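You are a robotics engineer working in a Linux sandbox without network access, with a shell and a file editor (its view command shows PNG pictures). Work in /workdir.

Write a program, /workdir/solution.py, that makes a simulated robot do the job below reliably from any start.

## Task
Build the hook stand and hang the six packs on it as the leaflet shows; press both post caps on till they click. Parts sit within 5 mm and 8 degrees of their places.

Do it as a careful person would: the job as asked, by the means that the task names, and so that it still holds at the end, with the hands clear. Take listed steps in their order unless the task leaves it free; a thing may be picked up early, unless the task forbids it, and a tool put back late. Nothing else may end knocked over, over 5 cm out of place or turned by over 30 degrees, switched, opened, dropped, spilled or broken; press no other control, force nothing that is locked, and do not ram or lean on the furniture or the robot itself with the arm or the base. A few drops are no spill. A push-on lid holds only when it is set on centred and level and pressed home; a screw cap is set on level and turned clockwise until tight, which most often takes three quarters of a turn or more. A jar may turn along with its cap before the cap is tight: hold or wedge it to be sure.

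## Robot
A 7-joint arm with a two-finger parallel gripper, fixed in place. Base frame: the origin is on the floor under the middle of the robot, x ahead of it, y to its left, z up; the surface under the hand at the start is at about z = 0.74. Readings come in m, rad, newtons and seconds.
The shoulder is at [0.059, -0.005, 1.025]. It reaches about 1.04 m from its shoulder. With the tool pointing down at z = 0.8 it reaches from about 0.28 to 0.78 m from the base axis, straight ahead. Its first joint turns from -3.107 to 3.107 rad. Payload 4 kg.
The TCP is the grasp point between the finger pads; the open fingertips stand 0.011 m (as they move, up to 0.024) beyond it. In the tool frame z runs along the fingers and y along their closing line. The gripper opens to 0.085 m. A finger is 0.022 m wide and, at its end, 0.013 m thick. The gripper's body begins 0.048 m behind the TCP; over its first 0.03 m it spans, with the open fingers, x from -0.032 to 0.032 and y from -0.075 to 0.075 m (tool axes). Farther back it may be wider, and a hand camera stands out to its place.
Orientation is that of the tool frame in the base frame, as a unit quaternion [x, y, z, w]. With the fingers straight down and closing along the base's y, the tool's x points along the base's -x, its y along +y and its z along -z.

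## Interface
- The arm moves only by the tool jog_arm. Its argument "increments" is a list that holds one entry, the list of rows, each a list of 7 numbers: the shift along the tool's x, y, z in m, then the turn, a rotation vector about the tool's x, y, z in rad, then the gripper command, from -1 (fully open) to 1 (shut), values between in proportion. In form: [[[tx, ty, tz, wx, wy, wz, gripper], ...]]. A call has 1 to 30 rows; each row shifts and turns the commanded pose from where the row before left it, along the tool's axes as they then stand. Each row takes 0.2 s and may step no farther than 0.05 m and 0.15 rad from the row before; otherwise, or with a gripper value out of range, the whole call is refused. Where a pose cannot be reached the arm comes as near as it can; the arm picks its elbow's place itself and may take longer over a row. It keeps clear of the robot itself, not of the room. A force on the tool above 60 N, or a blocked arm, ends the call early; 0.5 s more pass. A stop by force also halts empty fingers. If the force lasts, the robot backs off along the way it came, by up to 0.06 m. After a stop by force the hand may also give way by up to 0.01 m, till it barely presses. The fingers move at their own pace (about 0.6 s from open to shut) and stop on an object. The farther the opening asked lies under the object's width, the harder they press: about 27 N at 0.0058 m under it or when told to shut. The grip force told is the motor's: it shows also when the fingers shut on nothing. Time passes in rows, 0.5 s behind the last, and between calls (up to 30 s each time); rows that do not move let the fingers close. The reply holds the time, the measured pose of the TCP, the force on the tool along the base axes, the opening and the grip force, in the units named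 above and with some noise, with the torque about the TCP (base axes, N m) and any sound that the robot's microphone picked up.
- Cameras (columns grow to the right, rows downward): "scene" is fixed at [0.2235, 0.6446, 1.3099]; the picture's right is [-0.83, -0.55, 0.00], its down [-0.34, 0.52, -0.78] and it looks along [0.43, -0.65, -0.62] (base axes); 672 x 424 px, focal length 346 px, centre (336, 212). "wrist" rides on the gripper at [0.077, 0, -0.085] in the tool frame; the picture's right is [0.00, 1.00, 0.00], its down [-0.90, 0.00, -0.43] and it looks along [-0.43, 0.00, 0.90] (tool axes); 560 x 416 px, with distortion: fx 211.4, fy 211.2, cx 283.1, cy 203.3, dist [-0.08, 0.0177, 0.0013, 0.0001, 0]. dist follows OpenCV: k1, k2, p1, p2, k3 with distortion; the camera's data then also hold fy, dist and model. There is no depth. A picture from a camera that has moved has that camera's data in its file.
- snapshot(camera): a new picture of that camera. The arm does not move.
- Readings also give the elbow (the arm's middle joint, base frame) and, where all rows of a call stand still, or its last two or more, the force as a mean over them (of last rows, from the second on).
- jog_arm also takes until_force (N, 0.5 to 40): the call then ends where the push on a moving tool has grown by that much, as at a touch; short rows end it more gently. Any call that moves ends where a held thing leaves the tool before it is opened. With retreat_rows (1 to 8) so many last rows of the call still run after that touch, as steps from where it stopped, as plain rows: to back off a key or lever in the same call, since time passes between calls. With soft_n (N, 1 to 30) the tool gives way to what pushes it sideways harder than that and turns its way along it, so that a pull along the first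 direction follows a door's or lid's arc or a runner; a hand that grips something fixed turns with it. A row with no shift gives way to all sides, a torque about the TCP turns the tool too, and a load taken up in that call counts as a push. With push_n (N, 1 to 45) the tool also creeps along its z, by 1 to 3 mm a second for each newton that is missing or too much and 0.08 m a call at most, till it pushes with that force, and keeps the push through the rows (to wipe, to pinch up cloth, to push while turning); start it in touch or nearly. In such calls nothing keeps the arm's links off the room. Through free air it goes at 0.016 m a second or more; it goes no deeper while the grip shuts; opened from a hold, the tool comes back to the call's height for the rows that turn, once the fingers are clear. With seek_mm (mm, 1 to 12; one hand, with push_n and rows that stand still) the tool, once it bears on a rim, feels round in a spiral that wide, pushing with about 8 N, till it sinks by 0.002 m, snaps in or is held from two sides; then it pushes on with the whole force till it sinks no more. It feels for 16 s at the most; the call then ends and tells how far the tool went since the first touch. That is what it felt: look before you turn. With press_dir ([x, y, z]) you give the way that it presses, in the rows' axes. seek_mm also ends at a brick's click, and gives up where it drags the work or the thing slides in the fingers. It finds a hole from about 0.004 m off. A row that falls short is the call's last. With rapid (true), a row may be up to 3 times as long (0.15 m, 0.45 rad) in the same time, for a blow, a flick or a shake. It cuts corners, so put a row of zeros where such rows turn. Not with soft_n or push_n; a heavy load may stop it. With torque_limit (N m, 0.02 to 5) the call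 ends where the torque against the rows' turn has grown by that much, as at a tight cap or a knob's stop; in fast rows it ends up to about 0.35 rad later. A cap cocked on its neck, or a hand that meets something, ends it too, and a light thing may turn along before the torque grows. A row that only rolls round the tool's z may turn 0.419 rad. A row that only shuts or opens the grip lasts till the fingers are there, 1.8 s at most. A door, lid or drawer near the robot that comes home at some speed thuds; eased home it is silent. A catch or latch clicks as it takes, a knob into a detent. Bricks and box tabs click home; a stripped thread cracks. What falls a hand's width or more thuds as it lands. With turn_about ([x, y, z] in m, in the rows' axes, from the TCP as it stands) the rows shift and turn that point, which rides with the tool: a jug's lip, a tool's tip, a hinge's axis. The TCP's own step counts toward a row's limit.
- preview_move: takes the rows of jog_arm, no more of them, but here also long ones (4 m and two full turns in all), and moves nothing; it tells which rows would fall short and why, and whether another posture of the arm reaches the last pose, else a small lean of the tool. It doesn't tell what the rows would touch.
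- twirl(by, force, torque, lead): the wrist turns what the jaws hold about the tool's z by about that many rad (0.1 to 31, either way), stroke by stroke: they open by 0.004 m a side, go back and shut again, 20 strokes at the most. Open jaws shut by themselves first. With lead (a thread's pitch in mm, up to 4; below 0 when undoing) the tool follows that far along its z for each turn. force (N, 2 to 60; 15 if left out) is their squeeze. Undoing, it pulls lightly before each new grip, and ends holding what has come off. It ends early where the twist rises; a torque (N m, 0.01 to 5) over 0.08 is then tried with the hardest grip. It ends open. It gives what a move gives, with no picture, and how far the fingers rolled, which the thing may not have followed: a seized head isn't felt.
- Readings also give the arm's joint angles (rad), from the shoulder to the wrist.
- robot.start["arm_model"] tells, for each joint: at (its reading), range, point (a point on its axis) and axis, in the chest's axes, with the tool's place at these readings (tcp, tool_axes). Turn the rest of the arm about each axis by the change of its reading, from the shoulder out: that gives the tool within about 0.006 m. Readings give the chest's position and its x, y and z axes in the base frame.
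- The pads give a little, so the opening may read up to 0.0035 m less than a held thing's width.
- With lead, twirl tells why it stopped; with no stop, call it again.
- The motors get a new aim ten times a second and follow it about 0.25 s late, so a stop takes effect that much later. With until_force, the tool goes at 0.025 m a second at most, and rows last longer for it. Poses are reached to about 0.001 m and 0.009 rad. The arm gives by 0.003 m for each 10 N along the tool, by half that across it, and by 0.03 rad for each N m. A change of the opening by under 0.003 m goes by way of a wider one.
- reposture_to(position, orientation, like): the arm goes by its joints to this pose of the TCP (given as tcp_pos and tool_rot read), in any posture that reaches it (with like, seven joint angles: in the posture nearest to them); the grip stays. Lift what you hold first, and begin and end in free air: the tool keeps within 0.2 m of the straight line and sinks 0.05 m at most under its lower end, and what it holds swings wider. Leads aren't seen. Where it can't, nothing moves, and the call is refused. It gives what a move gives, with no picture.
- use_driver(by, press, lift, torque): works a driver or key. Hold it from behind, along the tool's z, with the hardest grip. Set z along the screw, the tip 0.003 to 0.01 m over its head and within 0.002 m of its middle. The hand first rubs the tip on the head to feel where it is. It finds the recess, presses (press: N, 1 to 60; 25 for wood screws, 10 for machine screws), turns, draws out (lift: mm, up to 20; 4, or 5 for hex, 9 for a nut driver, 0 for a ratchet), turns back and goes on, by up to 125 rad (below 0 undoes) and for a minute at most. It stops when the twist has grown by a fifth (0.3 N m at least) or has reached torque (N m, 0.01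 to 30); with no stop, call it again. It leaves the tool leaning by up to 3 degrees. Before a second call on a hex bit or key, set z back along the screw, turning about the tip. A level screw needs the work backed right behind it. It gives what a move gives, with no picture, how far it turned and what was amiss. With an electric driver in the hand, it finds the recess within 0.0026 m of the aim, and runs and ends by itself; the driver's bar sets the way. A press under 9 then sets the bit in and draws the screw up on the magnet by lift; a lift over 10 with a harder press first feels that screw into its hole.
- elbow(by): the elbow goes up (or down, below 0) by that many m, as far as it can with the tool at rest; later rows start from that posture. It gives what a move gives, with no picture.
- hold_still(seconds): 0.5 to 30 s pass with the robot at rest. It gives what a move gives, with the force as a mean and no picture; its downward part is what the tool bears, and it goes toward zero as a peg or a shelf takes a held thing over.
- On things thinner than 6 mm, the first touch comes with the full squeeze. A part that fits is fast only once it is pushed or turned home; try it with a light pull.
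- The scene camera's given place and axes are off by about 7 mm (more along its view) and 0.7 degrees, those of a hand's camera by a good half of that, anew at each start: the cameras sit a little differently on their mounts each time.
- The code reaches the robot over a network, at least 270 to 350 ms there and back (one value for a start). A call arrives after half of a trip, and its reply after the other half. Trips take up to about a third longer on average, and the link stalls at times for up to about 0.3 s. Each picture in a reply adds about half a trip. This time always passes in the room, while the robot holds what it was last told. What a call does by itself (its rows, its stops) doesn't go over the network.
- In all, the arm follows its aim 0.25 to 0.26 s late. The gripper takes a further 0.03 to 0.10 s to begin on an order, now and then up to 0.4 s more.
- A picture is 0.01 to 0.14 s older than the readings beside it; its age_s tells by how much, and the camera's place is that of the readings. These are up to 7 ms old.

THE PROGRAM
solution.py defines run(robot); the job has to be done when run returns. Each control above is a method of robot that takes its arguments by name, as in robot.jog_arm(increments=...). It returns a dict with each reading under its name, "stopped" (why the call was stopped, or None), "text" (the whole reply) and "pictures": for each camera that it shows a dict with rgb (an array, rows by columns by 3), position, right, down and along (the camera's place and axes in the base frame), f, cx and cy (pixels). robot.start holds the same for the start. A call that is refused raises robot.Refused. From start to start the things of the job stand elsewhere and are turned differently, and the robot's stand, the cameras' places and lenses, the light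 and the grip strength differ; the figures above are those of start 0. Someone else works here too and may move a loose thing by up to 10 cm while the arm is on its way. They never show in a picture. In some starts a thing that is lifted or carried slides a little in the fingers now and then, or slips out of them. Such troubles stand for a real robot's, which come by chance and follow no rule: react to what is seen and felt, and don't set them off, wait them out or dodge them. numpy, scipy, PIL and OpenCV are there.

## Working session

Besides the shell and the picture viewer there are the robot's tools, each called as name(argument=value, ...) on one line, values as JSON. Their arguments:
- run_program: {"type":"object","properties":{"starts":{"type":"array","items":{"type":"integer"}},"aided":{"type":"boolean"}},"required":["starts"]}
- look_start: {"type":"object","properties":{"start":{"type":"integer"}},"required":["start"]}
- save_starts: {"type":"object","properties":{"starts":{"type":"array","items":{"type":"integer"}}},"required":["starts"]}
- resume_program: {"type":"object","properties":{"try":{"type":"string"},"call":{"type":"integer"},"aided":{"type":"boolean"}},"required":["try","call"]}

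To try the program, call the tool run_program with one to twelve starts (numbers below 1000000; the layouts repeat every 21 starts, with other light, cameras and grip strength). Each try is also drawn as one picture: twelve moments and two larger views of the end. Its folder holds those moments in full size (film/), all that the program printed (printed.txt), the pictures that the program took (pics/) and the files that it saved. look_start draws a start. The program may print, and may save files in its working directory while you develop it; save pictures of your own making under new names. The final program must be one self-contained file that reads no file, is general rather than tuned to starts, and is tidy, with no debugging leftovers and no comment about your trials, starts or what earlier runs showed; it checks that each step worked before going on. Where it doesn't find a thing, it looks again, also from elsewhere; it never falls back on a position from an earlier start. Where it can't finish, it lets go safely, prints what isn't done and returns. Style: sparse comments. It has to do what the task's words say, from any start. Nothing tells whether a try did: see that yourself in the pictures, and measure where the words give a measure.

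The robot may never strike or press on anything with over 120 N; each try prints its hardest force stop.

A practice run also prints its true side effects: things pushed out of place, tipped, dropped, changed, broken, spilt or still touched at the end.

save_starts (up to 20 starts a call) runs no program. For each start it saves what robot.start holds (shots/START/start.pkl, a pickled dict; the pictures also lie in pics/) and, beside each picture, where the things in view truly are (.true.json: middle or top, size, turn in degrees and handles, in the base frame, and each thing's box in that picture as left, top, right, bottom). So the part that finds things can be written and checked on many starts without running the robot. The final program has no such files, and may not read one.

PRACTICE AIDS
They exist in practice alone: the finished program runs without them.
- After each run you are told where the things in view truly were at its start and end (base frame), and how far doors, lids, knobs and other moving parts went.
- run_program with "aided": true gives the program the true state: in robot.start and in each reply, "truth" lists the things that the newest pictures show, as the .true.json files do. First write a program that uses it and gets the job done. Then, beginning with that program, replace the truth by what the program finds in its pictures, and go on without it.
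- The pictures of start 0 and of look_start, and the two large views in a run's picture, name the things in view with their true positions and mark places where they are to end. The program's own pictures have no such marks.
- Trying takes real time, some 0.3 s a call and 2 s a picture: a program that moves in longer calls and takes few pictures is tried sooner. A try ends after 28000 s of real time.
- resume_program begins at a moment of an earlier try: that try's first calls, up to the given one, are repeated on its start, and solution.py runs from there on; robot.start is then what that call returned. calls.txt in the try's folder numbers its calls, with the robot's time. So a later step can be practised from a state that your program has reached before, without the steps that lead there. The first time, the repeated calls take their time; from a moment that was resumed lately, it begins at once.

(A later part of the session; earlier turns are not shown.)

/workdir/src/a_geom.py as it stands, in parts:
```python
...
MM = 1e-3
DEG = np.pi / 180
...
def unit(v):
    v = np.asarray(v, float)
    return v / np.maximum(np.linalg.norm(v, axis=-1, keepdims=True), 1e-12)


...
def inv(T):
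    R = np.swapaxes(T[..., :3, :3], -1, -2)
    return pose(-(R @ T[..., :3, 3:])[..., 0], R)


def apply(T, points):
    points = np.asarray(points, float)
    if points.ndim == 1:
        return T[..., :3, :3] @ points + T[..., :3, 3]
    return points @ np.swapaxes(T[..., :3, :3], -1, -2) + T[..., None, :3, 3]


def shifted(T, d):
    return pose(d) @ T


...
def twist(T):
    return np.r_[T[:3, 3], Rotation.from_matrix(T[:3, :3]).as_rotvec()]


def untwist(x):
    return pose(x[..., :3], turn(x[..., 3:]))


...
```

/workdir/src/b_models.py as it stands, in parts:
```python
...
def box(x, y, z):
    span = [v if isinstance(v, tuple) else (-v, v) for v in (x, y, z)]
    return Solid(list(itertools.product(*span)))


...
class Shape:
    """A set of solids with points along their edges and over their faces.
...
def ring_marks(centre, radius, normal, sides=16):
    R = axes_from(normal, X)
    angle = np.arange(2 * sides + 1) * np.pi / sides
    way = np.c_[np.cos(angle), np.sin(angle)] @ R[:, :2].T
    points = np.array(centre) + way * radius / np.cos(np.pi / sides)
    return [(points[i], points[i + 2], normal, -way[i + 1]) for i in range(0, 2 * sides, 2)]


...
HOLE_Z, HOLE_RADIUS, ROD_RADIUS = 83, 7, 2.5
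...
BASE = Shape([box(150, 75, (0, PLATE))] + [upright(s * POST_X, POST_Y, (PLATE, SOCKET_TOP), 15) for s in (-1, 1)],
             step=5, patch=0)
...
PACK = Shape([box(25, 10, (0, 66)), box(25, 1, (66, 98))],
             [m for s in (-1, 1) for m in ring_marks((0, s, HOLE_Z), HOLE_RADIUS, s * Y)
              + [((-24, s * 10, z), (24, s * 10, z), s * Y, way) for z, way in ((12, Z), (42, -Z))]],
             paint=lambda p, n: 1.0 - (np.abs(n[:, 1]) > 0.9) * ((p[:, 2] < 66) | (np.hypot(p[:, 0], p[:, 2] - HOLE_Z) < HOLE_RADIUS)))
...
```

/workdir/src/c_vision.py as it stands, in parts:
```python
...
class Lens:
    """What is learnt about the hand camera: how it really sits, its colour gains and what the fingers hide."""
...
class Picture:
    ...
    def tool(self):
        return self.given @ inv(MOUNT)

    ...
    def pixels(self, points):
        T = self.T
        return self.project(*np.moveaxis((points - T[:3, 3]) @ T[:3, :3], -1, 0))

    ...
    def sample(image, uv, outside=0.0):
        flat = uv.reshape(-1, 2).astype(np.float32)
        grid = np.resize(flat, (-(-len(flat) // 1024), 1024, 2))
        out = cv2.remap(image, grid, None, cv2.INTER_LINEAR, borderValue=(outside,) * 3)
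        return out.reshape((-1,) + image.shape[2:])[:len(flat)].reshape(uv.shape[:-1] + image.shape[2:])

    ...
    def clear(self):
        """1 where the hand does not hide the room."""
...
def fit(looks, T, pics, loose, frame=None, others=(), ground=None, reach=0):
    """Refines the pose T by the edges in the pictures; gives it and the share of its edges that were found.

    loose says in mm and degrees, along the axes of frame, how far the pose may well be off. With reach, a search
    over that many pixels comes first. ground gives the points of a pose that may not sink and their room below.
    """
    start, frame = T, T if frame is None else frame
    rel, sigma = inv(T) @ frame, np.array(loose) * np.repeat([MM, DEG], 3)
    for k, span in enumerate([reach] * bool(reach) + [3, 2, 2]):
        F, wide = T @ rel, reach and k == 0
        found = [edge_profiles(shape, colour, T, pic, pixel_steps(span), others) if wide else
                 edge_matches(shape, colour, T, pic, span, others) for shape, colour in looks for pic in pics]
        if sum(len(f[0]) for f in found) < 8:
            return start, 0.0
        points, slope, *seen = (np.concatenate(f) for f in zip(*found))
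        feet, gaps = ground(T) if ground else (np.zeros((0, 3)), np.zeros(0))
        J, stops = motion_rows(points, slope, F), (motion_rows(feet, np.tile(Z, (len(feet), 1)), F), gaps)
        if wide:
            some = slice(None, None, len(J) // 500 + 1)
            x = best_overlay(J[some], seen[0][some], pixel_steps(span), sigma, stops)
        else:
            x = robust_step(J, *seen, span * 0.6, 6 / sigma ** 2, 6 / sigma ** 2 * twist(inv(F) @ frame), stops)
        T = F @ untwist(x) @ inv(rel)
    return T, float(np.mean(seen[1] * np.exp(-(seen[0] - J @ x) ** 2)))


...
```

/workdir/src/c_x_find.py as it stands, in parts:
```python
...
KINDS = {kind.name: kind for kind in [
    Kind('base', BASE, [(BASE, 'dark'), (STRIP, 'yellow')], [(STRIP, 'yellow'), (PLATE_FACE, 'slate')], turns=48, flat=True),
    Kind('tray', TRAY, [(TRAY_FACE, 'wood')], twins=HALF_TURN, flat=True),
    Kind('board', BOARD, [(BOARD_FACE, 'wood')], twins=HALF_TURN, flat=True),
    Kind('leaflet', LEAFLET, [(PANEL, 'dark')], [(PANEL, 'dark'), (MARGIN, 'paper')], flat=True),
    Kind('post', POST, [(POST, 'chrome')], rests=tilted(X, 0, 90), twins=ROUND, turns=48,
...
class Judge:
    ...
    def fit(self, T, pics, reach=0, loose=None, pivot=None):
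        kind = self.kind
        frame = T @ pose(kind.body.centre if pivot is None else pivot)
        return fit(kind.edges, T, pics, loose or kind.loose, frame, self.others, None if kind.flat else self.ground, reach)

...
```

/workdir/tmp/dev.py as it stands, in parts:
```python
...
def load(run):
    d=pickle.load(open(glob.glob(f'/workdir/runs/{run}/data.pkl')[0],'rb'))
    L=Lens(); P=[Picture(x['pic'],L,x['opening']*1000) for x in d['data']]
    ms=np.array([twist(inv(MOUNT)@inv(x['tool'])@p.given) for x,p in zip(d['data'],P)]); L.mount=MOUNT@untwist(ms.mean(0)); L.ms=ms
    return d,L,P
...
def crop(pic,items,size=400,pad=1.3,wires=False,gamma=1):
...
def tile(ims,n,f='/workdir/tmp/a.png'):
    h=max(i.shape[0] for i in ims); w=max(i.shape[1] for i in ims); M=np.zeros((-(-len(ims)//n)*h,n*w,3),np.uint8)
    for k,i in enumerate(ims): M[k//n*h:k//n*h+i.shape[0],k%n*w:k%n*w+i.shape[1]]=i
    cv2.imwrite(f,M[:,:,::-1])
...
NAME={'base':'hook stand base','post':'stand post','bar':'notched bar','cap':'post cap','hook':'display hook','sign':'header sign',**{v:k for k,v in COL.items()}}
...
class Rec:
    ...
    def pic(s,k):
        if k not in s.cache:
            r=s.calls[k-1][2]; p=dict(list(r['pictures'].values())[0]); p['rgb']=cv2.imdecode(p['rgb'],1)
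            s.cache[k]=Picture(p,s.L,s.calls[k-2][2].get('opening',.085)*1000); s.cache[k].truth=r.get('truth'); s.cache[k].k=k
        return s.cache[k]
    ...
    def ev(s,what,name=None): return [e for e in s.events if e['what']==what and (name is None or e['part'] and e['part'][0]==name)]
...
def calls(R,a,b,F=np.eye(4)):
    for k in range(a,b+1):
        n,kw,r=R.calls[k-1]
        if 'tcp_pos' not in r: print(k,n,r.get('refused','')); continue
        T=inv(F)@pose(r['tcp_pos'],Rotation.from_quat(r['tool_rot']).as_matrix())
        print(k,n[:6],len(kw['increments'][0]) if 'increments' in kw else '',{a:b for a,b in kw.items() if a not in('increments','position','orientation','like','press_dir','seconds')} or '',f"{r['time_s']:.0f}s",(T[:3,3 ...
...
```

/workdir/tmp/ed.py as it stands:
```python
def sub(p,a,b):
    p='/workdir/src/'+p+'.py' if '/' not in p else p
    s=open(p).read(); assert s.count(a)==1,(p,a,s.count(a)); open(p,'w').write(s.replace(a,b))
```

```bash
cd /workdir; export OMP_NUM_THREADS=1 OPENBLAS_NUM_THREADS=1; cat > tmp/t24.py <<'E'
exec(open('tmp/dev.py').read())
for run in sorted(glob.glob('runs/01[12]_*/rec.pkl')):
    run=run.split('/')[1]; R=Rec(run); n=0
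    for e in R.ev('in hand'):
        name,T,_=e['part']; kind=KINDS[name]; p=R.pic(e['call'])
        T0=p.tool@e['load']; c=apply(T0,kind.body.centre); ts=[t for t in p.truth or [] if t['name']==NAME[name]]
        if not ts: continue
        t=min(ts,key=lambda t:np.linalg.norm(c-t['centre'])); d=(t['centre']-c)*1000; n+=1
        if np.linalg.norm(d)>3 or abs(t['tilt']-np.arccos(min(T0[2,2],1))/DEG)>4: print(run,e['call'],name,'world',d.round(1),'tool',(d@p.tool[:3,:3]).round(1),'toolz',p.tool[:3,2].round(1),f"tilt {np.arccos(min(T0[2,2],1))/DEG:.0f}->{t['tilt']}")
        R.cache.clear()
    print(run,n)
E
python tmp/t24.py | cut -c1-150; python - <<'E'
import pickle
d=pickle.load(open('/workdir/runs/012_start119/rec.pkl','rb'))
print([t for t in d['calls'][616][2]['truth'] if 'pack' in t['name']][0])
E
```

```text
011_start105 0
011_start106 0
011_start109 0
011_start111 0
011_start112 548 hook world [ 0.6 -0.9 -5.9] tool [ 0.3 -1.   5.9] toolz [-0. -0. -1.] tilt 0->1
011_start112 14
011_start120 3
012_start105 551 blue world [-1.5 -1.4 -2.2] tool [ 1.2 -1.4  2.3] toolz [-0.  -0.9 -0.5] tilt 0->10
012_start105 755 green world [-1.4  2.9 -4. ] tool [ 4.6 -1.4  1.9] toolz [-0.  -0.5 -0.8] tilt 0->2
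012_start105 765 green world [-0.9  3.  -4. ] tool [ 4.7 -1.   1.8] toolz [-0.  -0.5 -0.8] tilt 0->2
012_start105 776 green world [-2.6  2.8 -3.8] tool [ 5.1 -0.8  1.2] toolz [ 0.3 -0.5 -0.8] tilt 0->2
012_start105 34
012_start106 257 hook world [-0.3  5.1 -1.9] tool [ 1.8 -0.5  5.2] toolz [ 0.   0.8 -0.6] tilt 0->0
012_start106 267 hook world [-1.1  1.4 -6.9] tool [-4.4 -1.2  5.5] toolz [ 0.   0.8 -0.7] tilt 0->1
012_start106 275 hook world [-0.3  2.2 -4.2] tool [-1.8 -0.4  4.4] toolz [ 0.   0.8 -0.6] tilt 0->0
012_start106 314 hook world [ 0.9  0.6 -4. ] tool [ 0.8 -0.7  4. ] toolz [-0. -0. -1.] tilt 0->4
012_start106 655 green world [-1.1  1.5 -6.6] tool [-2.3 -1.4  6.3] toolz [ 0.2 -0.  -1. ] tilt 0->2
012_start106 24
012_start107 0
012_start108 15
012_start109 491 orange world [-0.3  0.3 -7.3] tool [-3.8 -0.3  6.2] toolz [ 0.5  0.  -0.9] tilt 0->0
012_start109 22
012_start110 331 hook world [-0.6  0.7  2. ] tool [ 0.4  0.9 -1.9] toolz [-0.2 -0.2 -1. ] tilt 0->11
012_start110 25
012_start112 363 blue world [  1.9  -0.1 -13.3] tool [-0.8 -1.2 13.3] toolz [ 0.1 -0.1 -1. ] tilt 0->0
012_start112 374 blue world [ 5.1 -2.9 -9.7] tool [ 1.7 -1.3 11.1] toolz [ 0.3 -0.3 -0.9] tilt 0->12
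012_start112 383 blue world [ 5.3 -3.  -9.8] tool [ 1.8 -1.4 11.3] toolz [ 0.3 -0.3 -0.9] tilt 0->12
012_start112 393 blue world [ 4.8 -3.  -9.7] tool [ 1.5 -1.  11.1] toolz [ 0.3 -0.3 -0.9] tilt 0->12
012_start112 406 blue world [ -3.4   0.1 -10.5] tool [-0.7  0.1 11. ] toolz [-0.4 -0.  -0.9] tilt 0->12
012_start112 435 blue world [  1.1  -0.  -11.2] tool [-1.1 -0.7 11.2] toolz [ 0.1 -0.1 -1. ] tilt 0->0
012_start112 445 blue world [ 5.2 -3.5 -9.2] tool [ 2.2 -1.  10.9] toolz [ 0.3 -0.3 -0.9] tilt 0->12
012_start112 571 green world [ 1.7 -0.4 -2.5] tool [ 0.5 -0.8  2.8] toolz [ 0.2 -0.2 -0.9] tilt 0->2
012_start112 816 sign world [ 1.5  0.6 -4.3] tool [1.5 0.7 4.3] toolz [-0. -0. -1.] tilt 0->0
012_start112 826 sign world [ 1.3  1.4 -2.5] tool [1.8 0.  2.6] toolz [ 0.  0. -1.] tilt 0->0
012_start112 30
012_start115 20
012_start119 302 hook world [ 0.2 -1.7 -5.2] tool [1.6 0.7 5.2] toolz [ 0.  0. -1.] tilt 90->83
012_start119 396 hook world [-2.1 -0.2 -2.6] tool [-2.8  1.2  1.4] toolz [ 0.4 -0.3 -0.9] tilt 90->88
012_start119 555 orange world [-0.7 -3.1 -2.1] tool [-1.7  0.2  3.4] toolz [-0.1 -0.5 -0.9] tilt 0->7
012_start119 617 orange world [ 0.2 -1.1 -4.6] tool [1.4 0.5 4.5] toolz [-0.1 -0.5 -0.9] tilt 0->1
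012_start119 823 orange world [-1.  -3.2 -3. ] tool [-1.1 -0.1  4.4] toolz [-0.2 -0.5 -0.8] tilt 0->7
012_start119 882 orange world [-1.5 -1.8 -3.6] tool [-0.1  0.8  4.3] toolz [-0.4 -0.2 -0.9] tilt 0->4
012_start119 25
012_start122 306 hook world [ 1.1  0.6 -2.1] tool [ 1.1 -0.6  2.1] toolz [ 0.  0. -1.] tilt 90->85
012_start122 430 hook world [-2.9 -2.8  1.3] tool [-0.8 -1.  -4.1] toolz [ 0.5  0.7 -0.5] tilt 4->1
012_start122 511 hook world [ 2.2  6.4 -0. ] tool [-4.7  1.3  4.6] toolz [ 0.4  0.6 -0.7] tilt 4->26
012_start122 812 orange world [-1.4 -0.3 -4.6] tool [ 2.9 -1.2  3.6] toolz [ 0.3 -0.3 -0.9] tilt 0->2
012_start122 881 green world [-0.6 -0.9 -7.6] tool [ 3.6 -1.1  6.7] toolz [ 0.4 -0.4 -0.9] tilt 0->2
012_start122 929 green world [-4.5  3.  -2.9] tool [ 6.  -1.  -0.8] toolz [ 0.4 -0.4 -0.8] tilt 0->12
012_start122 1120 blue world [-4.1  4.7 -4.8] tool [-1.1 -1.2  7.7] toolz [-0.4  0.7 -0.5] tilt 0->5
012_start122 33
012_start123 506 hook world [ 2.6  1.9 -0.1] tool [1.3 1.3 2.6] toolz [ 0.5  0.7 -0.5] tilt 4->4
012_start123 744 blue world [ 1.5  0.3 -6.3] tool [-2.4 -0.3  6. ] toolz [ 0.6 -0.  -0.8] tilt 0->1
012_start123 786 blue world [ 2.6  0.2 -0.9] tool [ 2.6 -0.3  0.9] toolz [-0.  0. -1.] tilt 0->5
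012_start123 823 blue world [ 2.2 -0.  -0.7] tool [ 2.2 -0.1  0.7] toolz [-0. -0. -1.] tilt 0->5
012_start123 23
{'name': 'rim block pack', 'centre': [0.63, 0.029, 0.865], 'size': [0.05, 0.02, 0.098], 'yaw': 164.0, 'tilt': 1, 'foot_top_z': [0.816, 0.915]}
```

```bash
cd /workdir; export OMP_NUM_THREADS=1 OPENBLAS_NUM_THREADS=1; cat > tmp/t25.py <<'E'
exec(open('tmp/dev.py').read())
ims=[]
for run,call in (('012_start119',617),('012_start112',363),('012_start119',719)):
    R=Rec(run); e=[e for e in R.ev('in hand') if e['call']==call][0]
    name=e['part'][0]; kind=KINDS[name]; p=R.pic(call); T=p.tool@e['load']
    c=apply(T,kind.body.centre); t=min([t for t in p.truth if t['name']==NAME[name]],key=lambda t:np.linalg.norm(c-t['centre']))
    for loose,reach in (((0.7, 0.2, 0.7, 0.3, 1, 0.3),0),((5, 0.3, 5, 0.5, 8, 0.5),24),((6, 0.3, 6, 0.3, 0.7, 0.3),30)):
        F,s=fit(kind.edges,T,[p],loose,p.tool,reach=reach)
        print(run,call,round(s,2),(twist(inv(p.tool)@F@inv(e['load']))*1000).round(1),'err',((apply(F,kind.body.centre)-t['centre'])*1000).round(1))
        ims.append(crop(p,[(PACK,F,name)],450,1.25))
tile(ims,3)
E
python tmp/t25.py
```

```text
012_start119 617 0.26 [ 0.2  0.   0.2 -0.3  0.6  0.1] err [-0.2  1.2  4.3]
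012_start119 617 0.48 [ -5.4   0.    8.   -0.9 134.7   0.3] err [-2.  -4.8 -0.5]
012_start119 617 0.45 [-4.6 -0.   8.7 -0.4 -1.1  0.3] err [-2.7 -6.8 -0.7]
012_start112 363 0.15 [-0.3  0.  -0.2 -0.4 -6.4 -0.1] err [-2.3  0.4 13.4]
012_start112 363 0.66 [   1.8   -0.     2.4    0.2 -210.8   -0.3] err [-3.5  1.6 11.3]
012_start112 363 0.38 [ 1.7 -0.   3.3  0.1 -1.   0. ] err [-0.3 -1.3 10.3]
012_start119 719 0.32 [ -0.3   0.    0.1   0.1 -10.5  -0.1] err [1.1 1.1 0.9]
012_start119 719 0.44 [-2.5 -0.   1.6  0.4 23.3 -0.2] err [ 0.5 -0.8  0.4]
012_start119 719 0.4 [-7.2  0.   4.5  0.   0.5 -0.1] err [-1.3 -6.5  0.4]
```

View /workdir/tmp/a.png

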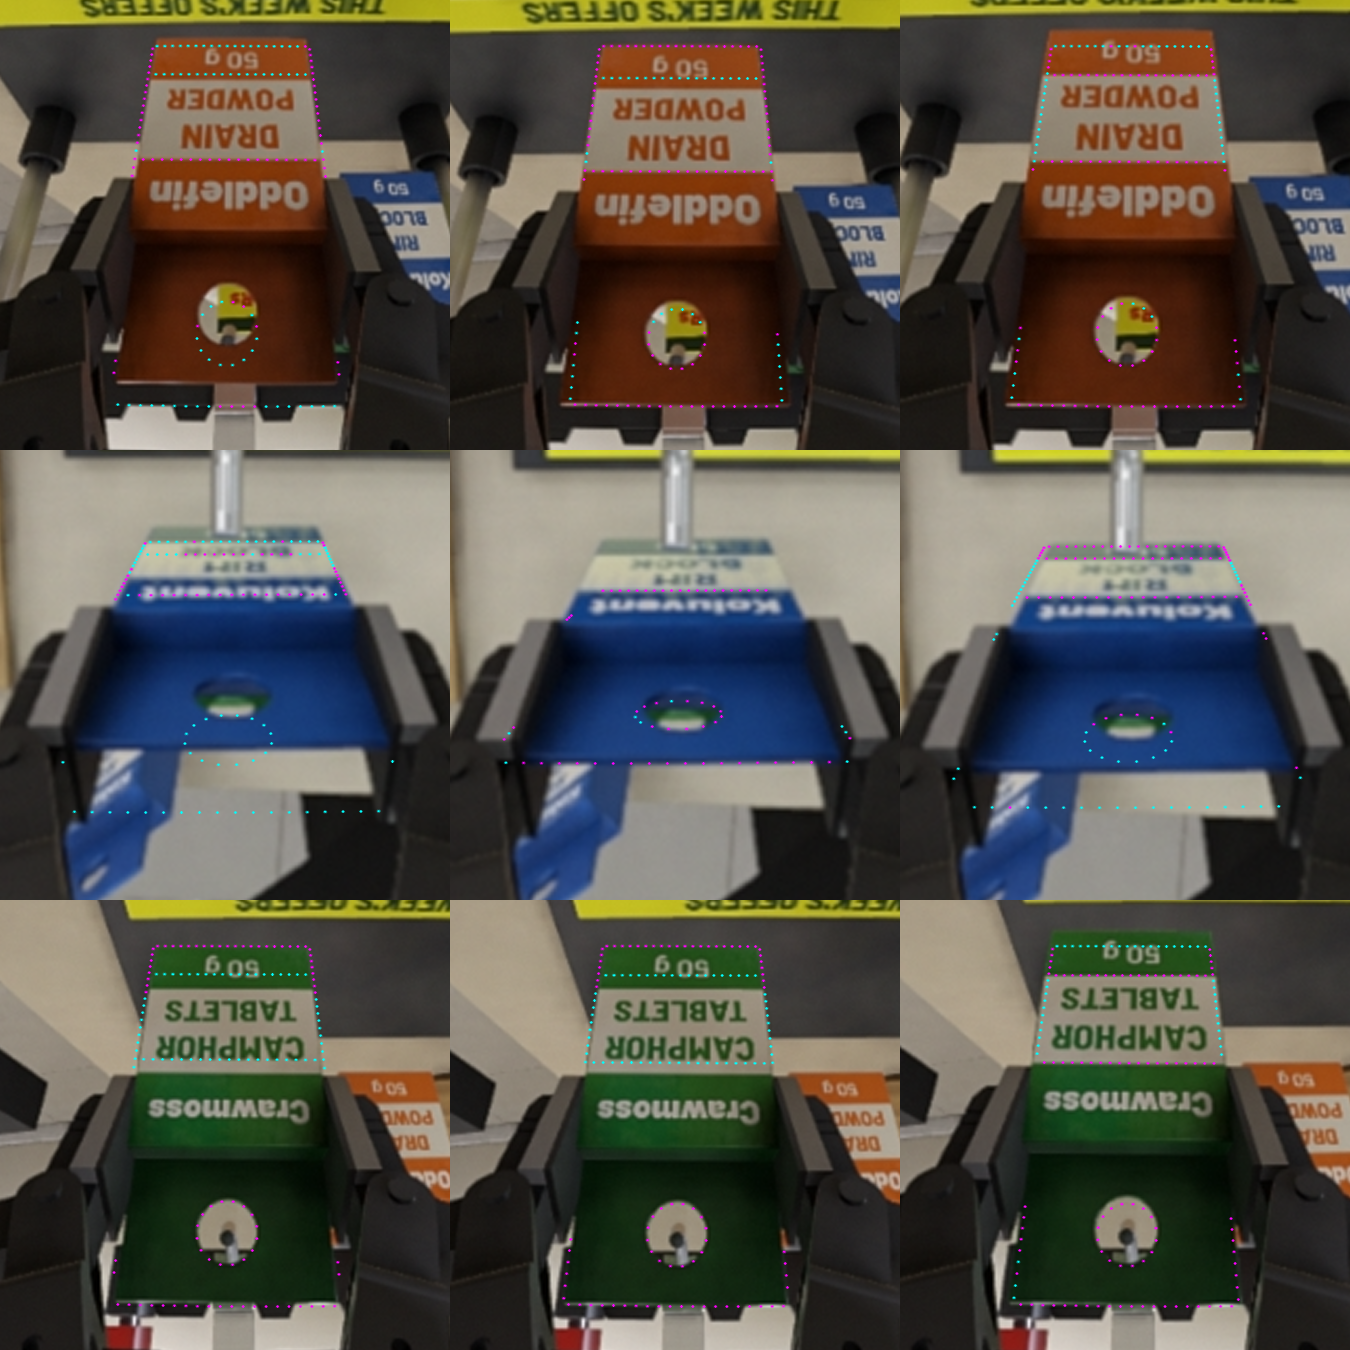

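```bash
cd /workdir; export OMP_NUM_THREADS=1 OPENBLAS_NUM_THREADS=1; cat > tmp/t26.py <<'E'
exec(open('tmp/dev.py').read())
ims=[]
PLAIN=Shape([box(25, 10, (0, 66)), box(25, 1, (66, 98))],[m for s in (-1, 1) for m in ring_marks((0, s, HOLE_Z), HOLE_RADIUS, s * Y)])
for run in ('012_start119','012_start110','012_start115'):
    R=Rec(run); n=0
    for e in R.ev('in hand'):
        name=e['part'][0]
        if name not in ('blue','green','orange'): continue
        kind=KINDS[name]; p=R.pic(e['call']); T=p.tool@e['load']
        c=apply(T,kind.body.centre); t=min([t for t in p.truth if t['name']==NAME[name]],key=lambda t:np.linalg.norm(c-t['centre']))
        F,s=fit([(PLAIN,name)],T,[p],(1, 0.5, 1, 0.5, 1.5, 0.5),p.tool)
        eye=apply(inv(F),p.T[:3,3]); sg=np.sign(eye[1])
        if abs(eye[1])<0.07 or s<0.4: continue
        x,z=np.meshgrid(np.arange(-30,30,.25),np.arange(72,-5,-.25))
        P=apply(F,np.stack([x,0*x+sg*10,z],-1).reshape(-1,3)*MM)
        im=p.sample(p.raw.astype(np.float32),p.pixels(P)).reshape(x.shape+(3,))
        prof=im[:,30:210].min(2); prof=np.quantile(prof,0.6,axis=1); d=np.diff(prof); zz=z[:-1,0]-.125
        top=zz[(zz>35)&(zz<50)][d[(zz>35)&(zz<50)].argmax()]; bot=zz[(zz>8)&(zz<22)][d[(zz>8)&(zz<22)].argmin()]
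        print(run,e['call'],name,round(s,2),((apply(F,kind.body.centre)-t['centre'])*1000).round(1),top,bot)
        im=np.clip(im*1.3,0,255).astype(np.uint8)
        for v in (0,10,20,30,40,50,60,66): im[int((72-v)*4),:15]=(255,0,255)
        ims.append(im)
tile(ims[:12],6)
E
python tmp/t26.py
```

```text
012_start119 490 blue 0.61 [ 0.5  0.6 -0.7] 46.375 17.375
012_start119 531 orange 0.66 [ 0.3  0.3 -0.1] 46.125 17.875
012_start119 594 orange 0.63 [ 0.   0.7 -0.1] 45.875 17.875
012_start119 657 orange 0.65 [ 0.6 -0.4  0.3] 45.625 17.375
012_start119 678 orange 0.64 [ 0.3 -0.   0.2] 45.875 17.625
012_start119 719 green 0.51 [1.  0.9 0.6] 46.125 17.875
012_start119 761 blue 0.62 [ 0.6  0.8 -1.1] 46.875 18.125
012_start119 802 orange 0.59 [0.7 0.2 0.1] 46.375 17.875
012_start119 861 orange 0.5 [0.7 0.5 0.3] 46.375 18.375
012_start110 444 green 0.53 [ 0.7 -1.1 -0. ] 45.875 18.125
012_start110 464 green 0.55 [ 0.6 -1.3  0.1] 45.875 18.375
012_start110 503 blue 0.62 [ 0.5 -1.5 -0.2] 46.375 17.875
012_start110 523 blue 0.63 [ 1.2 -0.9 -0.3] 46.125 17.875
012_start110 560 blue 0.7 [-0.  -0.3 -0.4] 45.375 18.125
012_start110 631 orange 0.57 [ 1.  -0.9 -0.2] 46.125 18.375
012_start110 651 orange 0.56 [ 0.5 -0.6 -0.8] 46.125 18.375
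012_start115 387 blue 0.65 [ 0.7 -1.2 -0.2] 45.875 17.625
012_start115 406 blue 0.64 [ 0.9 -1.3  0. ] 45.625 17.875
012_start115 448 orange 0.73 [ 1.3 -1.1 -0.3] 45.875 17.875
012_start115 467 orange 0.75 [ 1.5 -1.2  0.1] 45.875 17.875
012_start115 508 green 0.62 [ 1.4 -0.4 -0.2] 45.875 17.875
012_start115 526 green 0.61 [ 1.1 -0.6 -0.4] 45.875 17.875
012_start115 566 blue 0.6 [ 1.4 -0.5 -0.4] 46.625 18.125
012_start115 618 blue 0.55 [ 0.2 -0.6 -0.4] 44.875 17.125
012_start115 656 blue 0.52 [ 0.4 -1.7  0.2] 44.625 16.625
012_start115 696 blue 0.54 [ 0.7 -1.5 -0.7] 45.625 16.125
012_start115 736 blue 0.54 [ 0.2 -1.1 -0. ] 45.875 15.875
```

View /workdir/tmp/a.png

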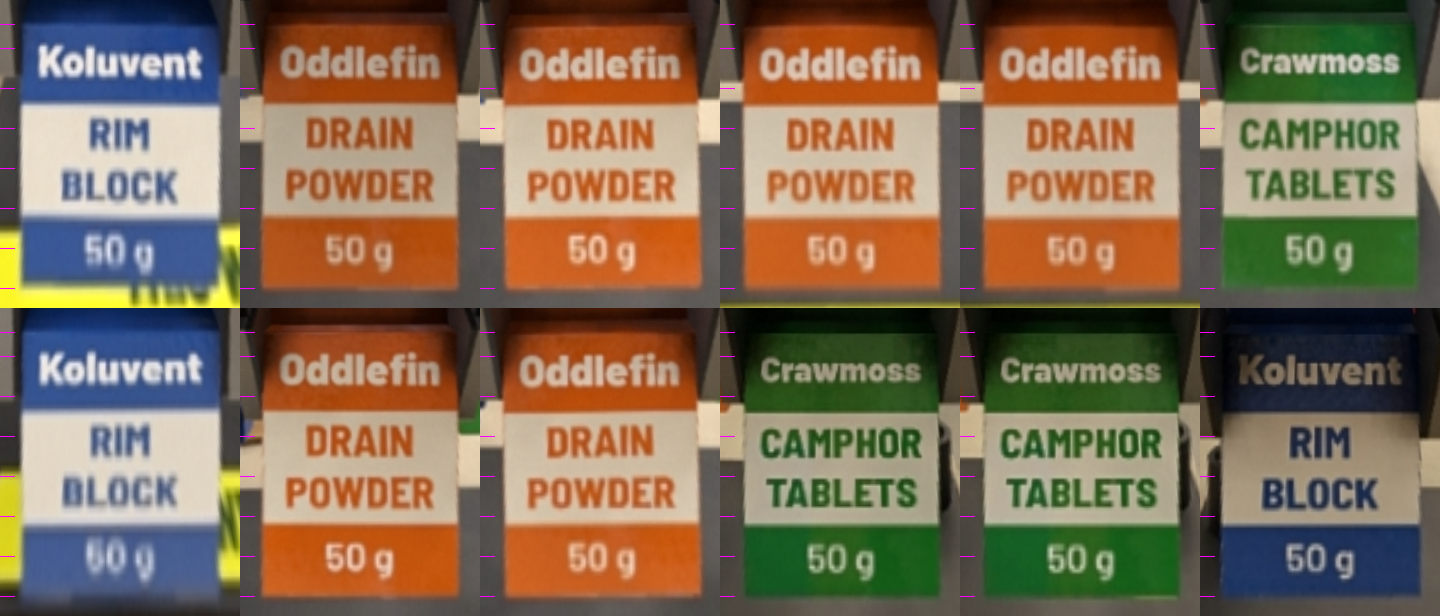

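```bash
cd /workdir; export OMP_NUM_THREADS=1 OPENBLAS_NUM_THREADS=1; cat tmp/ed.py; python - <<'E'
exec(open('/workdir/tmp/ed.py').read())
sub('b_models.py','((12, Z), (42, -Z))','((18, Z), (46, -Z))')
E
cat > tmp/t27.py <<'E'
exec(open('tmp/dev.py').read())
data=[]
for run in sorted(glob.glob('runs/01[12]_*/rec.pkl')):
    run=run.split('/')[1]; R=Rec(run); evs=R.events
    for i,e in enumerate(evs):
        if e['what']!='in hand': continue
        # load as it was right after the grip
        j=max(k for k in range(i) if evs[k]['what']=='grip'); first=[x for x in evs[j:] if x['what']=='in hand'][0]
        name=e['part'][0]; kind=KINDS[name]; p=R.pic(e['call']); load=first['load']
        c=apply(p.tool@load,kind.body.centre); ts=[t for t in p.truth or [] if t['name']==NAME[name]]
        if not ts: continue
        t=min(ts,key=lambda t:np.linalg.norm(c-t['centre']))
        B=[t for c in R.calls for t in c[2].get('truth') or [] if t['name']==NAME['base']][0]
        bias=apply(e['stand'],BASE.centre)-B['centre']; bias[2]=0
        p.lens=Lens(); p.lens.fix,p.lens.gain=e['fix'],e['gain']; p.truth=None
        data.append((run,e['call'],name,p,load,np.array(t['centre'])+bias,t['tilt']))
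        R.cache.clear()
pickle.dump([(a,b,c,{k:v for k,v in d.__dict__.items() if k not in('lens','cache')},d.lens.fix,d.lens.gain,*r) for a,b,c,d,*r in data],open('tmp/inhand.pkl','wb')); print(len(data))
E
python tmp/t27.py
```

```text
def sub(p,a,b):
    p='/workdir/src/'+p+'.py' if '/' not in p else p
    s=open(p).read(); assert s.count(a)==1,(p,a,s.count(a)); open(p,'w').write(s.replace(a,b))
268Traceback (most recent call last):
  File "<stdin>", line 2, in <module>
  File "<string>", line 3, in sub
FileNotFoundError: [Errno 2] No such file or directory: '/workdir/src/b_models.py.py'
```

```bash
cd /workdir; export OMP_NUM_THREADS=1 OPENBLAS_NUM_THREADS=1; python - <<'E'
exec(open('/workdir/tmp/ed.py').read())
sub('b_models','((12, Z), (42, -Z))','((18, Z), (46, -Z))')
sub('c_vision','''    start, frame = T, T if frame is None else frame
''','''    start, frame, count = T, T if frame is None else frame, 0
''')
sub('c_vision','''        T = F @ untwist(x) @ inv(rel)
    return T, float(np.mean(seen[1] * np.exp(-(seen[0] - J @ x) ** 2)))''','''        T, count = F @ untwist(x) @ inv(rel), max(count, len(J))
    return T, float(seen[1] @ np.exp(-(seen[0] - J @ x) ** 2)) / count''')
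E
cat > tmp/t28.py <<'E'
exec(open('tmp/dev.py').read())
def inhand():
    for run,call,name,d,fix,gain,load,c,tilt in pickle.load(open('tmp/inhand.pkl','rb')):
        p=Picture.__new__(Picture); p.__dict__.update(d); p.cache={}; p.lens=Lens(); p.lens.fix,p.lens.gain=fix,gain
        yield run,call,name,p,load,c,tilt
if __name__=='__main__':
  stat={}
  for run,call,name,p,load,c,tilt in inhand():
    kind=KINDS[name]; T=p.tool@load; tool=p.tool
    t0=time.time()
    tight=fit(kind.edges,T,[p],(0.7, 0.2, 0.7, 0.3, 1, 0.3),tool)
    down=unit(-Z+tool[:3,1]*tool[2,1])
    slides=[fit(kind.edges,shifted(T,down*d*MM),[p],(1,0.2,1,0.3,1,0.3),tool) for d in range(2,18,2)]
    slide=max(slides,key=lambda f:f[1])
    wide=fit(kind.edges,T,[p],(5, 0.3, 5, 0.5, 8, 0.5),tool,reach=24)
    o=[]
    for F,s in (tight,slide,wide):
        e=np.linalg.norm(apply(F,kind.body.centre)-c)*1000; a=abs(np.arccos(min(F[2,2],1))/DEG-tilt)
        o.append((s,e,a))
    stat.setdefault(name,[]).append(o[0][0])
    pick=max((o[0][0]+.08,0),(o[1][0]+.03,1),(o[2][0],2))[1]
    if pick or o[pick][1]>2.2 or o[pick][2]>3: print(run[9:],call,name,pick,*[f"| {s:.2f} e{e:.1f} a{a:.0f}" for s,e,a in o],'BAD' if o[pick][1]>2.5 or o[pick][2]>4 else '')
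  print({k:np.quantile(v,[.1,.5,.9]).round(2).tolist() for k,v in stat.items()})
E
python tmp/t28.py
```

```text
112 101 post 0 | 0.78 e27.0 a0 | 0.76 e27.0 a0 | 0.79 e26.8 a0 BAD
112 155 post 0 | 0.56 e28.5 a0 | 0.54 e28.7 a0 | 0.55 e28.5 a0 BAD
112 283 post 2 | 0.59 e0.4 a0 | 0.57 e2.2 a1 | 0.73 e1.5 a0 
112 294 post 2 | 0.48 e0.8 a0 | 0.56 e1.7 a0 | 0.66 e3.4 a1 BAD
112 369 sign 1 | 0.54 e0.8 a0 | 0.88 e11.7 a0 | 0.76 e1.9 a3 BAD
112 395 bar 2 | 0.61 e0.6 a0 | 0.66 e1.4 a0 | 0.70 e0.5 a0 
112 505 cap 1 | 0.15 e1.7 a0 | 0.70 e0.9 a0 | 0.65 e0.3 a1 
112 548 hook 2 | 0.41 e6.2 a1 | 0.52 e2.1 a1 | 0.57 e1.3 a3 
112 590 hook 2 | 0.57 e1.3 a1 | 0.61 e1.3 a1 | 0.66 e1.0 a0 
120 268 bar 1 | 0.52 e1.0 a0 | 0.60 e9.5 a0 | 0.63 e1.4 a1 BAD
105 320 hook 1 | 0.46 e1.1 a1 | 0.73 e14.4 a1 | 0.71 e1.5 a1 BAD
105 354 blue 2 | 0.49 e0.8 a0 | 0.29 e1.8 a0 | 0.67 e2.7 a3 BAD
105 532 blue 2 | 0.59 e0.7 a1 | 0.40 e1.0 a1 | 0.71 e1.6 a1 
105 551 blue 2 | 0.54 e0.9 a2 | 0.54 e1.7 a2 | 0.72 e2.1 a0 
105 584 blue 2 | 0.49 e1.6 a2 | 0.42 e1.4 a3 | 0.62 e0.6 a1 
105 621 orange 2 | 0.39 e1.4 a1 | 0.44 e2.1 a1 | 0.49 e1.8 a1 
105 658 green 2 | 0.04 e0.7 a0 | 0.07 e15.5 a0 | 0.13 e2.8 a3 BAD
105 697 green 1 | 0.30 e1.1 a1 | 0.64 e10.6 a1 | 0.62 e11.3 a2 BAD
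105 755 green 0 | 0.50 e6.2 a1 | 0.45 e6.0 a0 | 0.52 e6.0 a1 BAD
105 765 green 0 | 0.50 e5.8 a0 | 0.45 e5.6 a0 | 0.52 e5.5 a1 BAD
105 776 green 0 | 0.53 e6.1 a0 | 0.40 e6.3 a0 | 0.55 e6.1 a0 BAD
105 803 green 0 | 0.45 e5.4 a1 | 0.45 e5.5 a1 | 0.48 e5.5 a1 BAD
105 816 green 1 | 0.45 e5.4 a0 | 0.50 e5.5 a0 | 0.51 e5.5 a0 BAD
105 844 sign 0 | 0.82 e5.2 a0 | 0.83 e5.5 a0 | 0.86 e5.1 a1 BAD
105 855 sign 2 | 0.72 e5.6 a0 | 0.73 e6.2 a0 | 0.81 e5.7 a2 BAD
105 882 sign 0 | 0.84 e5.3 a0 | 0.85 e5.8 a0 | 0.88 e4.8 a1 BAD
105 895 sign 2 | 0.71 e5.6 a0 | 0.75 e7.2 a0 | 0.87 e5.3 a2 BAD
105 919 sign 0 | 0.83 e5.8 a0 | 0.85 e5.9 a0 | 0.88 e5.0 a1 BAD
105 931 sign 2 | 0.65 e6.1 a0 | 0.71 e8.4 a0 | 0.83 e5.1 a2 BAD
105 957 sign 0 | 0.83 e5.7 a0 | 0.86 e5.9 a0 | 0.89 e5.0 a1 BAD
105 969 sign 2 | 0.71 e5.8 a0 | 0.76 e6.9 a0 | 0.87 e5.4 a3 BAD
106 257 hook 2 | 0.42 e4.8 a0 | 0.45 e6.8 a0 | 0.63 e6.3 a1 BAD
106 267 hook 2 | 0.44 e4.9 a1 | 0.42 e3.8 a1 | 0.64 e8.2 a0 BAD
106 275 hook 2 | 0.46 e4.6 a0 | 0.47 e4.4 a0 | 0.62 e5.8 a1 BAD
106 314 hook 2 | 0.62 e3.8 a4 | 0.71 e2.7 a4 | 0.88 e1.3 a0 
106 380 hook 1 | 0.53 e0.9 a1 | 0.67 e2.7 a1 | 0.70 e3.0 a2 BAD
106 655 green 2 | 0.11 e6.6 a2 | 0.55 e1.4 a1 | 0.60 e1.0 a1 
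108 198 bar 1 | 0.48 e0.8 a0 | 0.62 e5.3 a0 | 0.60 e0.7 a0 BAD
108 352 hook 2 | 0.59 e1.4 a1 | 0.66 e4.5 a1 | 0.72 e4.3 a1 BAD
108 391 hook 1 | 0.59 e0.6 a1 | 0.66 e1.6 a1 | 0.67 e1.3 a1 
108 546 green 2 | 0.50 e1.3 a0 | 0.65 e2.1 a0 | 0.69 e1.5 a0 
108 576 green 2 | 0.21 e1.9 a2 | 0.37 e0.7 a2 | 0.64 e0.6 a0 
109 258 cap 1 | 0.45 e1.3 a0 | 0.56 e2.8 a0 | 0.59 e1.5 a0 BAD
109 294 cap 2 | 0.71 e0.8 a0 | 0.70 e2.2 a0 | 0.82 e0.4 a0 
109 491 orange 1 | 0.25 e7.4 a0 | 0.63 e1.0 a0 | 0.39 e3.8 a0 
109 584 green 2 | 0.27 e1.0 a3 | 0.07 e9.6 a3 | 0.56 e0.4 a0 
109 622 green 2 | 0.43 e0.7 a0 | 0.52 e1.6 a0 | 0.65 e2.1 a0 
109 741 blue 2 | 0.40 e1.0 a3 | 0.54 e0.9 a2 | 0.65 e1.6 a1 
109 780 blue 2 | 0.46 e2.1 a1 | 0.42 e1.9 a2 | 0.58 e0.6 a0 
109 855 blue 2 | 0.38 e0.8 a3 | 0.42 e2.0 a2 | 0.58 e0.5 a0 
109 874 blue 2 | 0.42 e1.3 a0 | 0.43 e2.1 a0 | 0.61 e1.0 a0 
110 256 hook 2 | 0.63 e1.6 a0 | 0.50 e3.5 a1 | 0.74 e1.9 a1 
110 331 hook 2 | 0.37 e2.3 a11 | 0.40 e4.1 a11 | 0.46 e4.4 a2 BAD
110 368 blue 2 | 0.49 e1.5 a0 | 0.58 e1.7 a1 | 0.61 e2.1 a1 
110 405 orange 1 | 0.63 e1.0 a0 | 0.82 e4.0 a0 | 0.63 e4.9 a6 BAD
110 560 blue 2 | 0.67 e0.9 a1 | 0.72 e1.8 a1 | 0.76 e2.4 a0 
110 689 green 2 | 0.48 e1.6 a0 | 0.54 e2.2 a0 | 0.58 e3.1 a1 BAD
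110 762 sign 1 | 0.90 e0.7 a0 | 0.96 e4.5 a0 | 0.96 e1.8 a1 BAD
110 871 sign 1 | 0.88 e1.9 a0 | 0.95 e3.1 a0 | 0.92 e2.7 a1 BAD
112 150 bar 2 | 0.54 e0.8 a1 | 0.60 e3.4 a0 | 0.64 e1.7 a1 
112 254 hook 1 | 0.48 e0.9 a0 | 0.55 e2.2 a1 | 0.55 e2.2 a0 
112 290 hook 2 | 0.51 e1.0 a0 | 0.54 e1.8 a0 | 0.60 e1.8 a1 
112 363 blue 1 | 0.23 e13.2 a0 | 0.60 e2.9 a0 | 0.33 e11.7 a12 BAD
112 374 blue 0 | 0.34 e12.6 a0 | 0.32 e10.8 a0 | 0.32 e9.4 a5 BAD
112 383 blue 0 | 0.34 e12.8 a0 | 0.32 e11.0 a0 | 0.39 e5.8 a2 BAD
112 393 blue 0 | 0.34 e12.6 a0 | 0.33 e10.8 a0 | 0.33 e9.4 a4 BAD
112 406 blue 2 | 0.31 e13.2 a0 | 0.33 e11.4 a0 | 0.46 e7.5 a2 BAD
112 435 blue 1 | 0.12 e11.3 a0 | 0.55 e2.8 a0 | 0.32 e10.7 a12 BAD
112 445 blue 1 | 0.21 e11.6 a0 | 0.61 e4.8 a1 | 0.34 e8.9 a4 BAD
112 571 green 2 | 0.37 e2.5 a1 | 0.62 e1.4 a1 | 0.65 e0.7 a1 
112 708 orange 2 | 0.58 e0.4 a0 | 0.61 e1.3 a0 | 0.69 e2.4 a1 
112 816 sign 1 | 0.19 e4.3 a0 | 0.66 e11.7 a0 | 0.56 e4.1 a2 BAD
112 826 sign 1 | 0.18 e3.6 a2 | 0.70 e12.7 a2 | 0.60 e2.6 a1 BAD
112 836 sign 1 | 0.19 e3.7 a2 | 0.72 e12.9 a2 | 0.60 e2.3 a0 BAD
112 874 sign 1 | 0.64 e1.6 a0 | 0.72 e11.4 a0 | 0.71 e2.7 a1 BAD
112 909 sign 1 | 0.61 e0.5 a0 | 0.73 e10.5 a0 | 0.69 e1.5 a1 BAD
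112 943 sign 1 | 0.62 e1.4 a0 | 0.73 e11.4 a0 | 0.68 e2.3 a1 BAD
112 979 sign 1 | 0.65 e2.0 a0 | 0.72 e10.0 a0 | 0.69 e2.8 a1 BAD
112 1017 sign 1 | 0.60 e1.2 a0 | 0.73 e11.1 a0 | 0.70 e2.4 a1 BAD
115 142 bar 2 | 0.71 e1.4 a1 | 0.71 e2.7 a0 | 0.80 e1.5 a0 
115 206 cap 1 | 0.58 e1.2 a0 | 0.80 e2.2 a0 | 0.75 e1.3 a0 
115 284 hook 1 | 0.55 e0.6 a0 | 0.71 e3.6 a0 | 0.73 e1.7 a1 BAD
115 321 hook 2 | 0.54 e1.9 a0 | 0.65 e8.4 a0 | 0.69 e2.0 a1 
115 618 blue 2 | 0.48 e1.5 a1 | 0.57 e3.2 a0 | 0.61 e2.9 a0 BAD
115 656 blue 2 | 0.49 e1.1 a0 | 0.55 e2.5 a0 | 0.61 e2.4 a1 
115 696 blue 2 | 0.51 e1.2 a1 | 0.55 e3.0 a0 | 0.60 e2.9 a0 BAD
119 187 cap 2 | 0.71 e0.6 a1 | 0.12 e16.0 a1 | 0.96 e0.7 a1 
119 226 cap 2 | 0.82 e0.5 a0 | 0.70 e1.9 a0 | 0.91 e1.4 a0 
119 302 hook 2 | 0.50 e5.1 a7 | 0.62 e2.8 a7 | 0.69 e0.6 a0 
119 396 hook 2 | 0.42 e3.2 a2 | 0.50 e11.7 a2 | 0.56 e1.7 a3 
119 426 hook 2 | 0.52 e2.5 a0 | 0.49 e4.6 a0 | 0.72 e1.8 a0 
119 555 orange 2 | 0.05 e3.4 a6 | 0.25 e2.4 a6 | 0.76 e0.9 a1 
119 617 orange 1 | 0.12 e4.9 a1 | 0.77 e0.8 a1 | 0.79 e0.8 a1 
119 823 orange 2 | 0.17 e4.5 a7 | 0.25 e2.3 a7 | 0.67 e0.5 a0 
119 882 orange 2 | 0.17 e10.3 a4 | 0.31 e10.4 a4 | 0.73 e12.1 a0 BAD
122 218 cap 1 | 0.60 e0.7 a0 | 0.70 e1.7 a0 | 0.63 e0.9 a1 
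122 269 hook 2 | 0.51 e0.7 a1 | 0.52 e1.6 a1 | 0.59 e0.9 a1 
122 306 hook 2 | 0.49 e3.6 a5 | 0.63 e5.0 a6 | 0.69 e2.2 a2 
122 430 hook 0 | 0.43 e2.9 a3 | 0.43 e4.2 a3 | 0.36 e7.1 a5 BAD
122 460 hook 2 | 0.49 e1.8 a2 | 0.48 e0.7 a2 | 0.63 e1.7 a0 
122 511 hook 2 | 0.48 e7.8 a22 | 0.47 e7.7 a22 | 0.62 e4.7 a21 BAD
122 560 hook 1 | 0.56 e1.2 a0 | 0.65 e1.7 a0 | 0.64 e1.5 a0 
122 589 hook 2 | 0.57 e1.8 a1 | 0.65 e2.1 a1 | 0.70 e2.1 a0 
122 700 orange 1 | 0.28 e1.1 a0 | 0.45 e14.4 a0 | 0.33 e2.3 a1 BAD
122 812 orange 2 | 0.22 e4.2 a0 | 0.66 e1.6 a2 | 0.82 e1.6 a0 
122 881 green 2 | 0.03 e7.7 a2 | 0.59 e1.3 a1 | 0.70 e1.4 a0 
122 911 green 2 | 0.54 e1.6 a1 | 0.62 e2.0 a1 | 0.69 e2.0 a0 
122 929 green 2 | 0.17 e3.3 a6 | 0.18 e1.9 a6 | 0.63 e1.2 a0 
122 989 green 2 | 0.20 e2.1 a4 | 0.31 e1.3 a4 | 0.68 e1.1 a0 
122 1049 green 0 | 0.64 e9.5 a1 | 0.62 e9.9 a1 | 0.66 e9.4 a0 BAD
122 1076 green 0 | 0.51 e9.1 a0 | 0.44 e9.1 a1 | 0.57 e8.9 a0 BAD
122 1090 green 2 | 0.50 e9.1 a0 | 0.54 e9.8 a0 | 0.59 e10.6 a1 BAD
122 1120 blue 2 | 0.14 e11.5 a5 | 0.22 e10.0 a4 | 0.86 e8.9 a0 BAD
122 1158 blue 0 | 0.76 e8.7 a0 | 0.78 e9.0 a0 | 0.81 e9.1 a1 BAD
122 1171 blue 0 | 0.62 e8.7 a1 | 0.62 e9.5 a1 | 0.65 e10.0 a0 BAD
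123 82 post 2 | 0.71 e1.1 a0 | 0.72 e1.9 a0 | 0.79 e2.3 a0 
123 159 bar 1 | 0.38 e1.3 a0 | 0.46 e10.2 a0 | 0.48 e3.5 a1 BAD
123 194 cap 1 | 0.52 e1.0 a0 | 0.58 e2.5 a0 | 0.54 e1.1 a0 
123 299 hook 2 | 0.46 e1.1 a1 | 0.50 e2.5 a1 | 0.63 e5.1 a0 BAD
123 368 hook 1 | 0.66 e2.1 a0 | 0.74 e9.5 a0 | 0.70 e3.1 a0 BAD
123 506 hook 2 | 0.36 e2.7 a0 | 0.41 e4.7 a0 | 0.61 e2.5 a0 
123 535 hook 2 | 0.54 e0.8 a1 | 0.69 e3.6 a1 | 0.76 e3.2 a2 BAD
123 695 green 1 | 0.57 e0.8 a1 | 0.66 e1.8 a1 | 0.69 e2.6 a1 
123 744 blue 1 | 0.39 e6.3 a1 | 0.72 e3.7 a1 | 0.61 e5.8 a0 BAD
123 786 blue 2 | 0.20 e2.3 a5 | 0.26 e3.4 a4 | 0.71 e1.5 a0 
123 823 blue 2 | 0.24 e1.2 a5 | 0.28 e3.6 a4 | 0.71 e1.0 a0 
123 859 blue 2 | 0.53 e1.0 a2 | 0.41 e2.4 a3 | 0.62 e1.1 a1 
123 894 blue 2 | 0.54 e0.6 a1 | 0.63 e1.2 a0 | 0.67 e1.2 a0 
123 932 blue 2 | 0.52 e0.8 a1 | 0.37 e2.8 a1 | 0.68 e2.7 a0 BAD
{'post': [0.58, 0.72, 0.82], 'sign': [0.26, 0.71, 0.91], 'bar': [0.47, 0.54, 0.68], 'cap': [0.53, 0.72, 0.88], 'hook': [0.43, 0.55, 0.64], 'blue': [0.29, 0.52, 0.7], 'orange': [0.19, 0.66, 0.79], 'green': [0.18, 0.5, 0.65]}
```

```bash
cd /workdir; export OMP_NUM_THREADS=1 OPENBLAS_NUM_THREADS=1; cat > tmp/t29.py <<'E'
exec(open('tmp/dev.py').read())
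for run in sorted(glob.glob('runs/012_*/rec.pkl')):
    run=run.split('/')[1]; R=Rec(run)
    L=[l for l in open(f'runs/{run}/log.txt') if 'TROUBLE' in l or 'GIVEN' in l]
    out=[]
    for l in L:
        k=int(l.split()[0]); e=[e for e in R.events if e['call']==k and e['what'].startswith(('TROUBLE','GIVEN'))][0]
        if 'left the' in l:
            g=[x for x in R.ev('grip') if x['call']<k][-1]; held=[p[0] for p in e['parts'] if p[3]]
            out.append(f"{k}:DROP {held[0] if held else '?'} +{k-g['call']}calls/{R.calls[k-1][2]['time_s']-R.calls[g['call']-1][2]['time_s']:.0f}s {R.calls[k-1][0][:3]} at{(apply(inv(e['stand']),e['T'][:3,3])*1000).round().astype(int).tolist()}")
        else: out.append(f"{k}:"+' '.join(l.split()[5:11]))
    print(run[4:],len(R.ev('grip')),'grips;','; '.join(out))
E
python tmp/t29.py | cut -c1-900
```

```text
start105 22 grips; 772:the stand is nowhere to be; 811:the stand is nowhere to be; 821:UP the front green pack; 850:the stand is nowhere to be; 889:the stand is nowhere to be; 926:the stand is nowhere to be; 963:the stand is nowhere to be
start106 22 grips; 
start107 0 grips; 
start108 17 grips; 143:DROP bar +2calls/6s rep at[178, 9, 279]; 169:DROP bar +1calls/2s jog at[392, 25, 68]; 692:no free way for the arm; 693:in set_aside no free way for; 694:in set_aside no free way for; 695:in set_aside no free way for
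start109 21 grips; 224:the fingers did not get hold; 527:no free way for the arm; 661:DROP blue +2calls/9s rep at[-310, -37, 275]; 687:no free way for the arm
start110 22 grips; 
start112 23 grips; 399:the part does not go in; 606:there is no room for the; 615:there is no room for the; 624:there is no room for the; 633:there is no room for the; 634:UP the front blue pack; 679:DROP orange +28calls/80s rep at[48, -154, 187]
start115 18 grips; 604:the fingers did not get hold
start119 20 grips; 877:the part cannot be put there; 896:the hand cannot get to its; 905:the hand cannot get to its; 906:UP the front orange pack; 916:the hand cannot get to its; 925:the hand cannot get to its; 934:the hand cannot get to its; 943:the hand cannot get to its; 944:UP the front green pack; 951:the hand cannot get to its; 959:the hand cannot get to its; 967:the hand cannot get to its; 975:the hand cannot get to its
start122 30 grips; 246:DROP hook +1calls/3s jog at[-46, -350, 83]; 360:DROP hook +2calls/6s rep at[46, 266, 170]; 390:the fingers did not get hold; 533:DROP hook +1calls/3s jog at[-162, 201, 86]; 846:no free way for the arm; 889:DROP green +14calls/38s rep at[-12, 127, 387]; 1043:the part cannot be put there; 1085:the stand is nowhere to be; 1095:UP the rear green pack; 1166:the stand is nowhere to be
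start123 24 grips; 393:DROP hook +3calls/10s rep at[-107, -19, 268]
```

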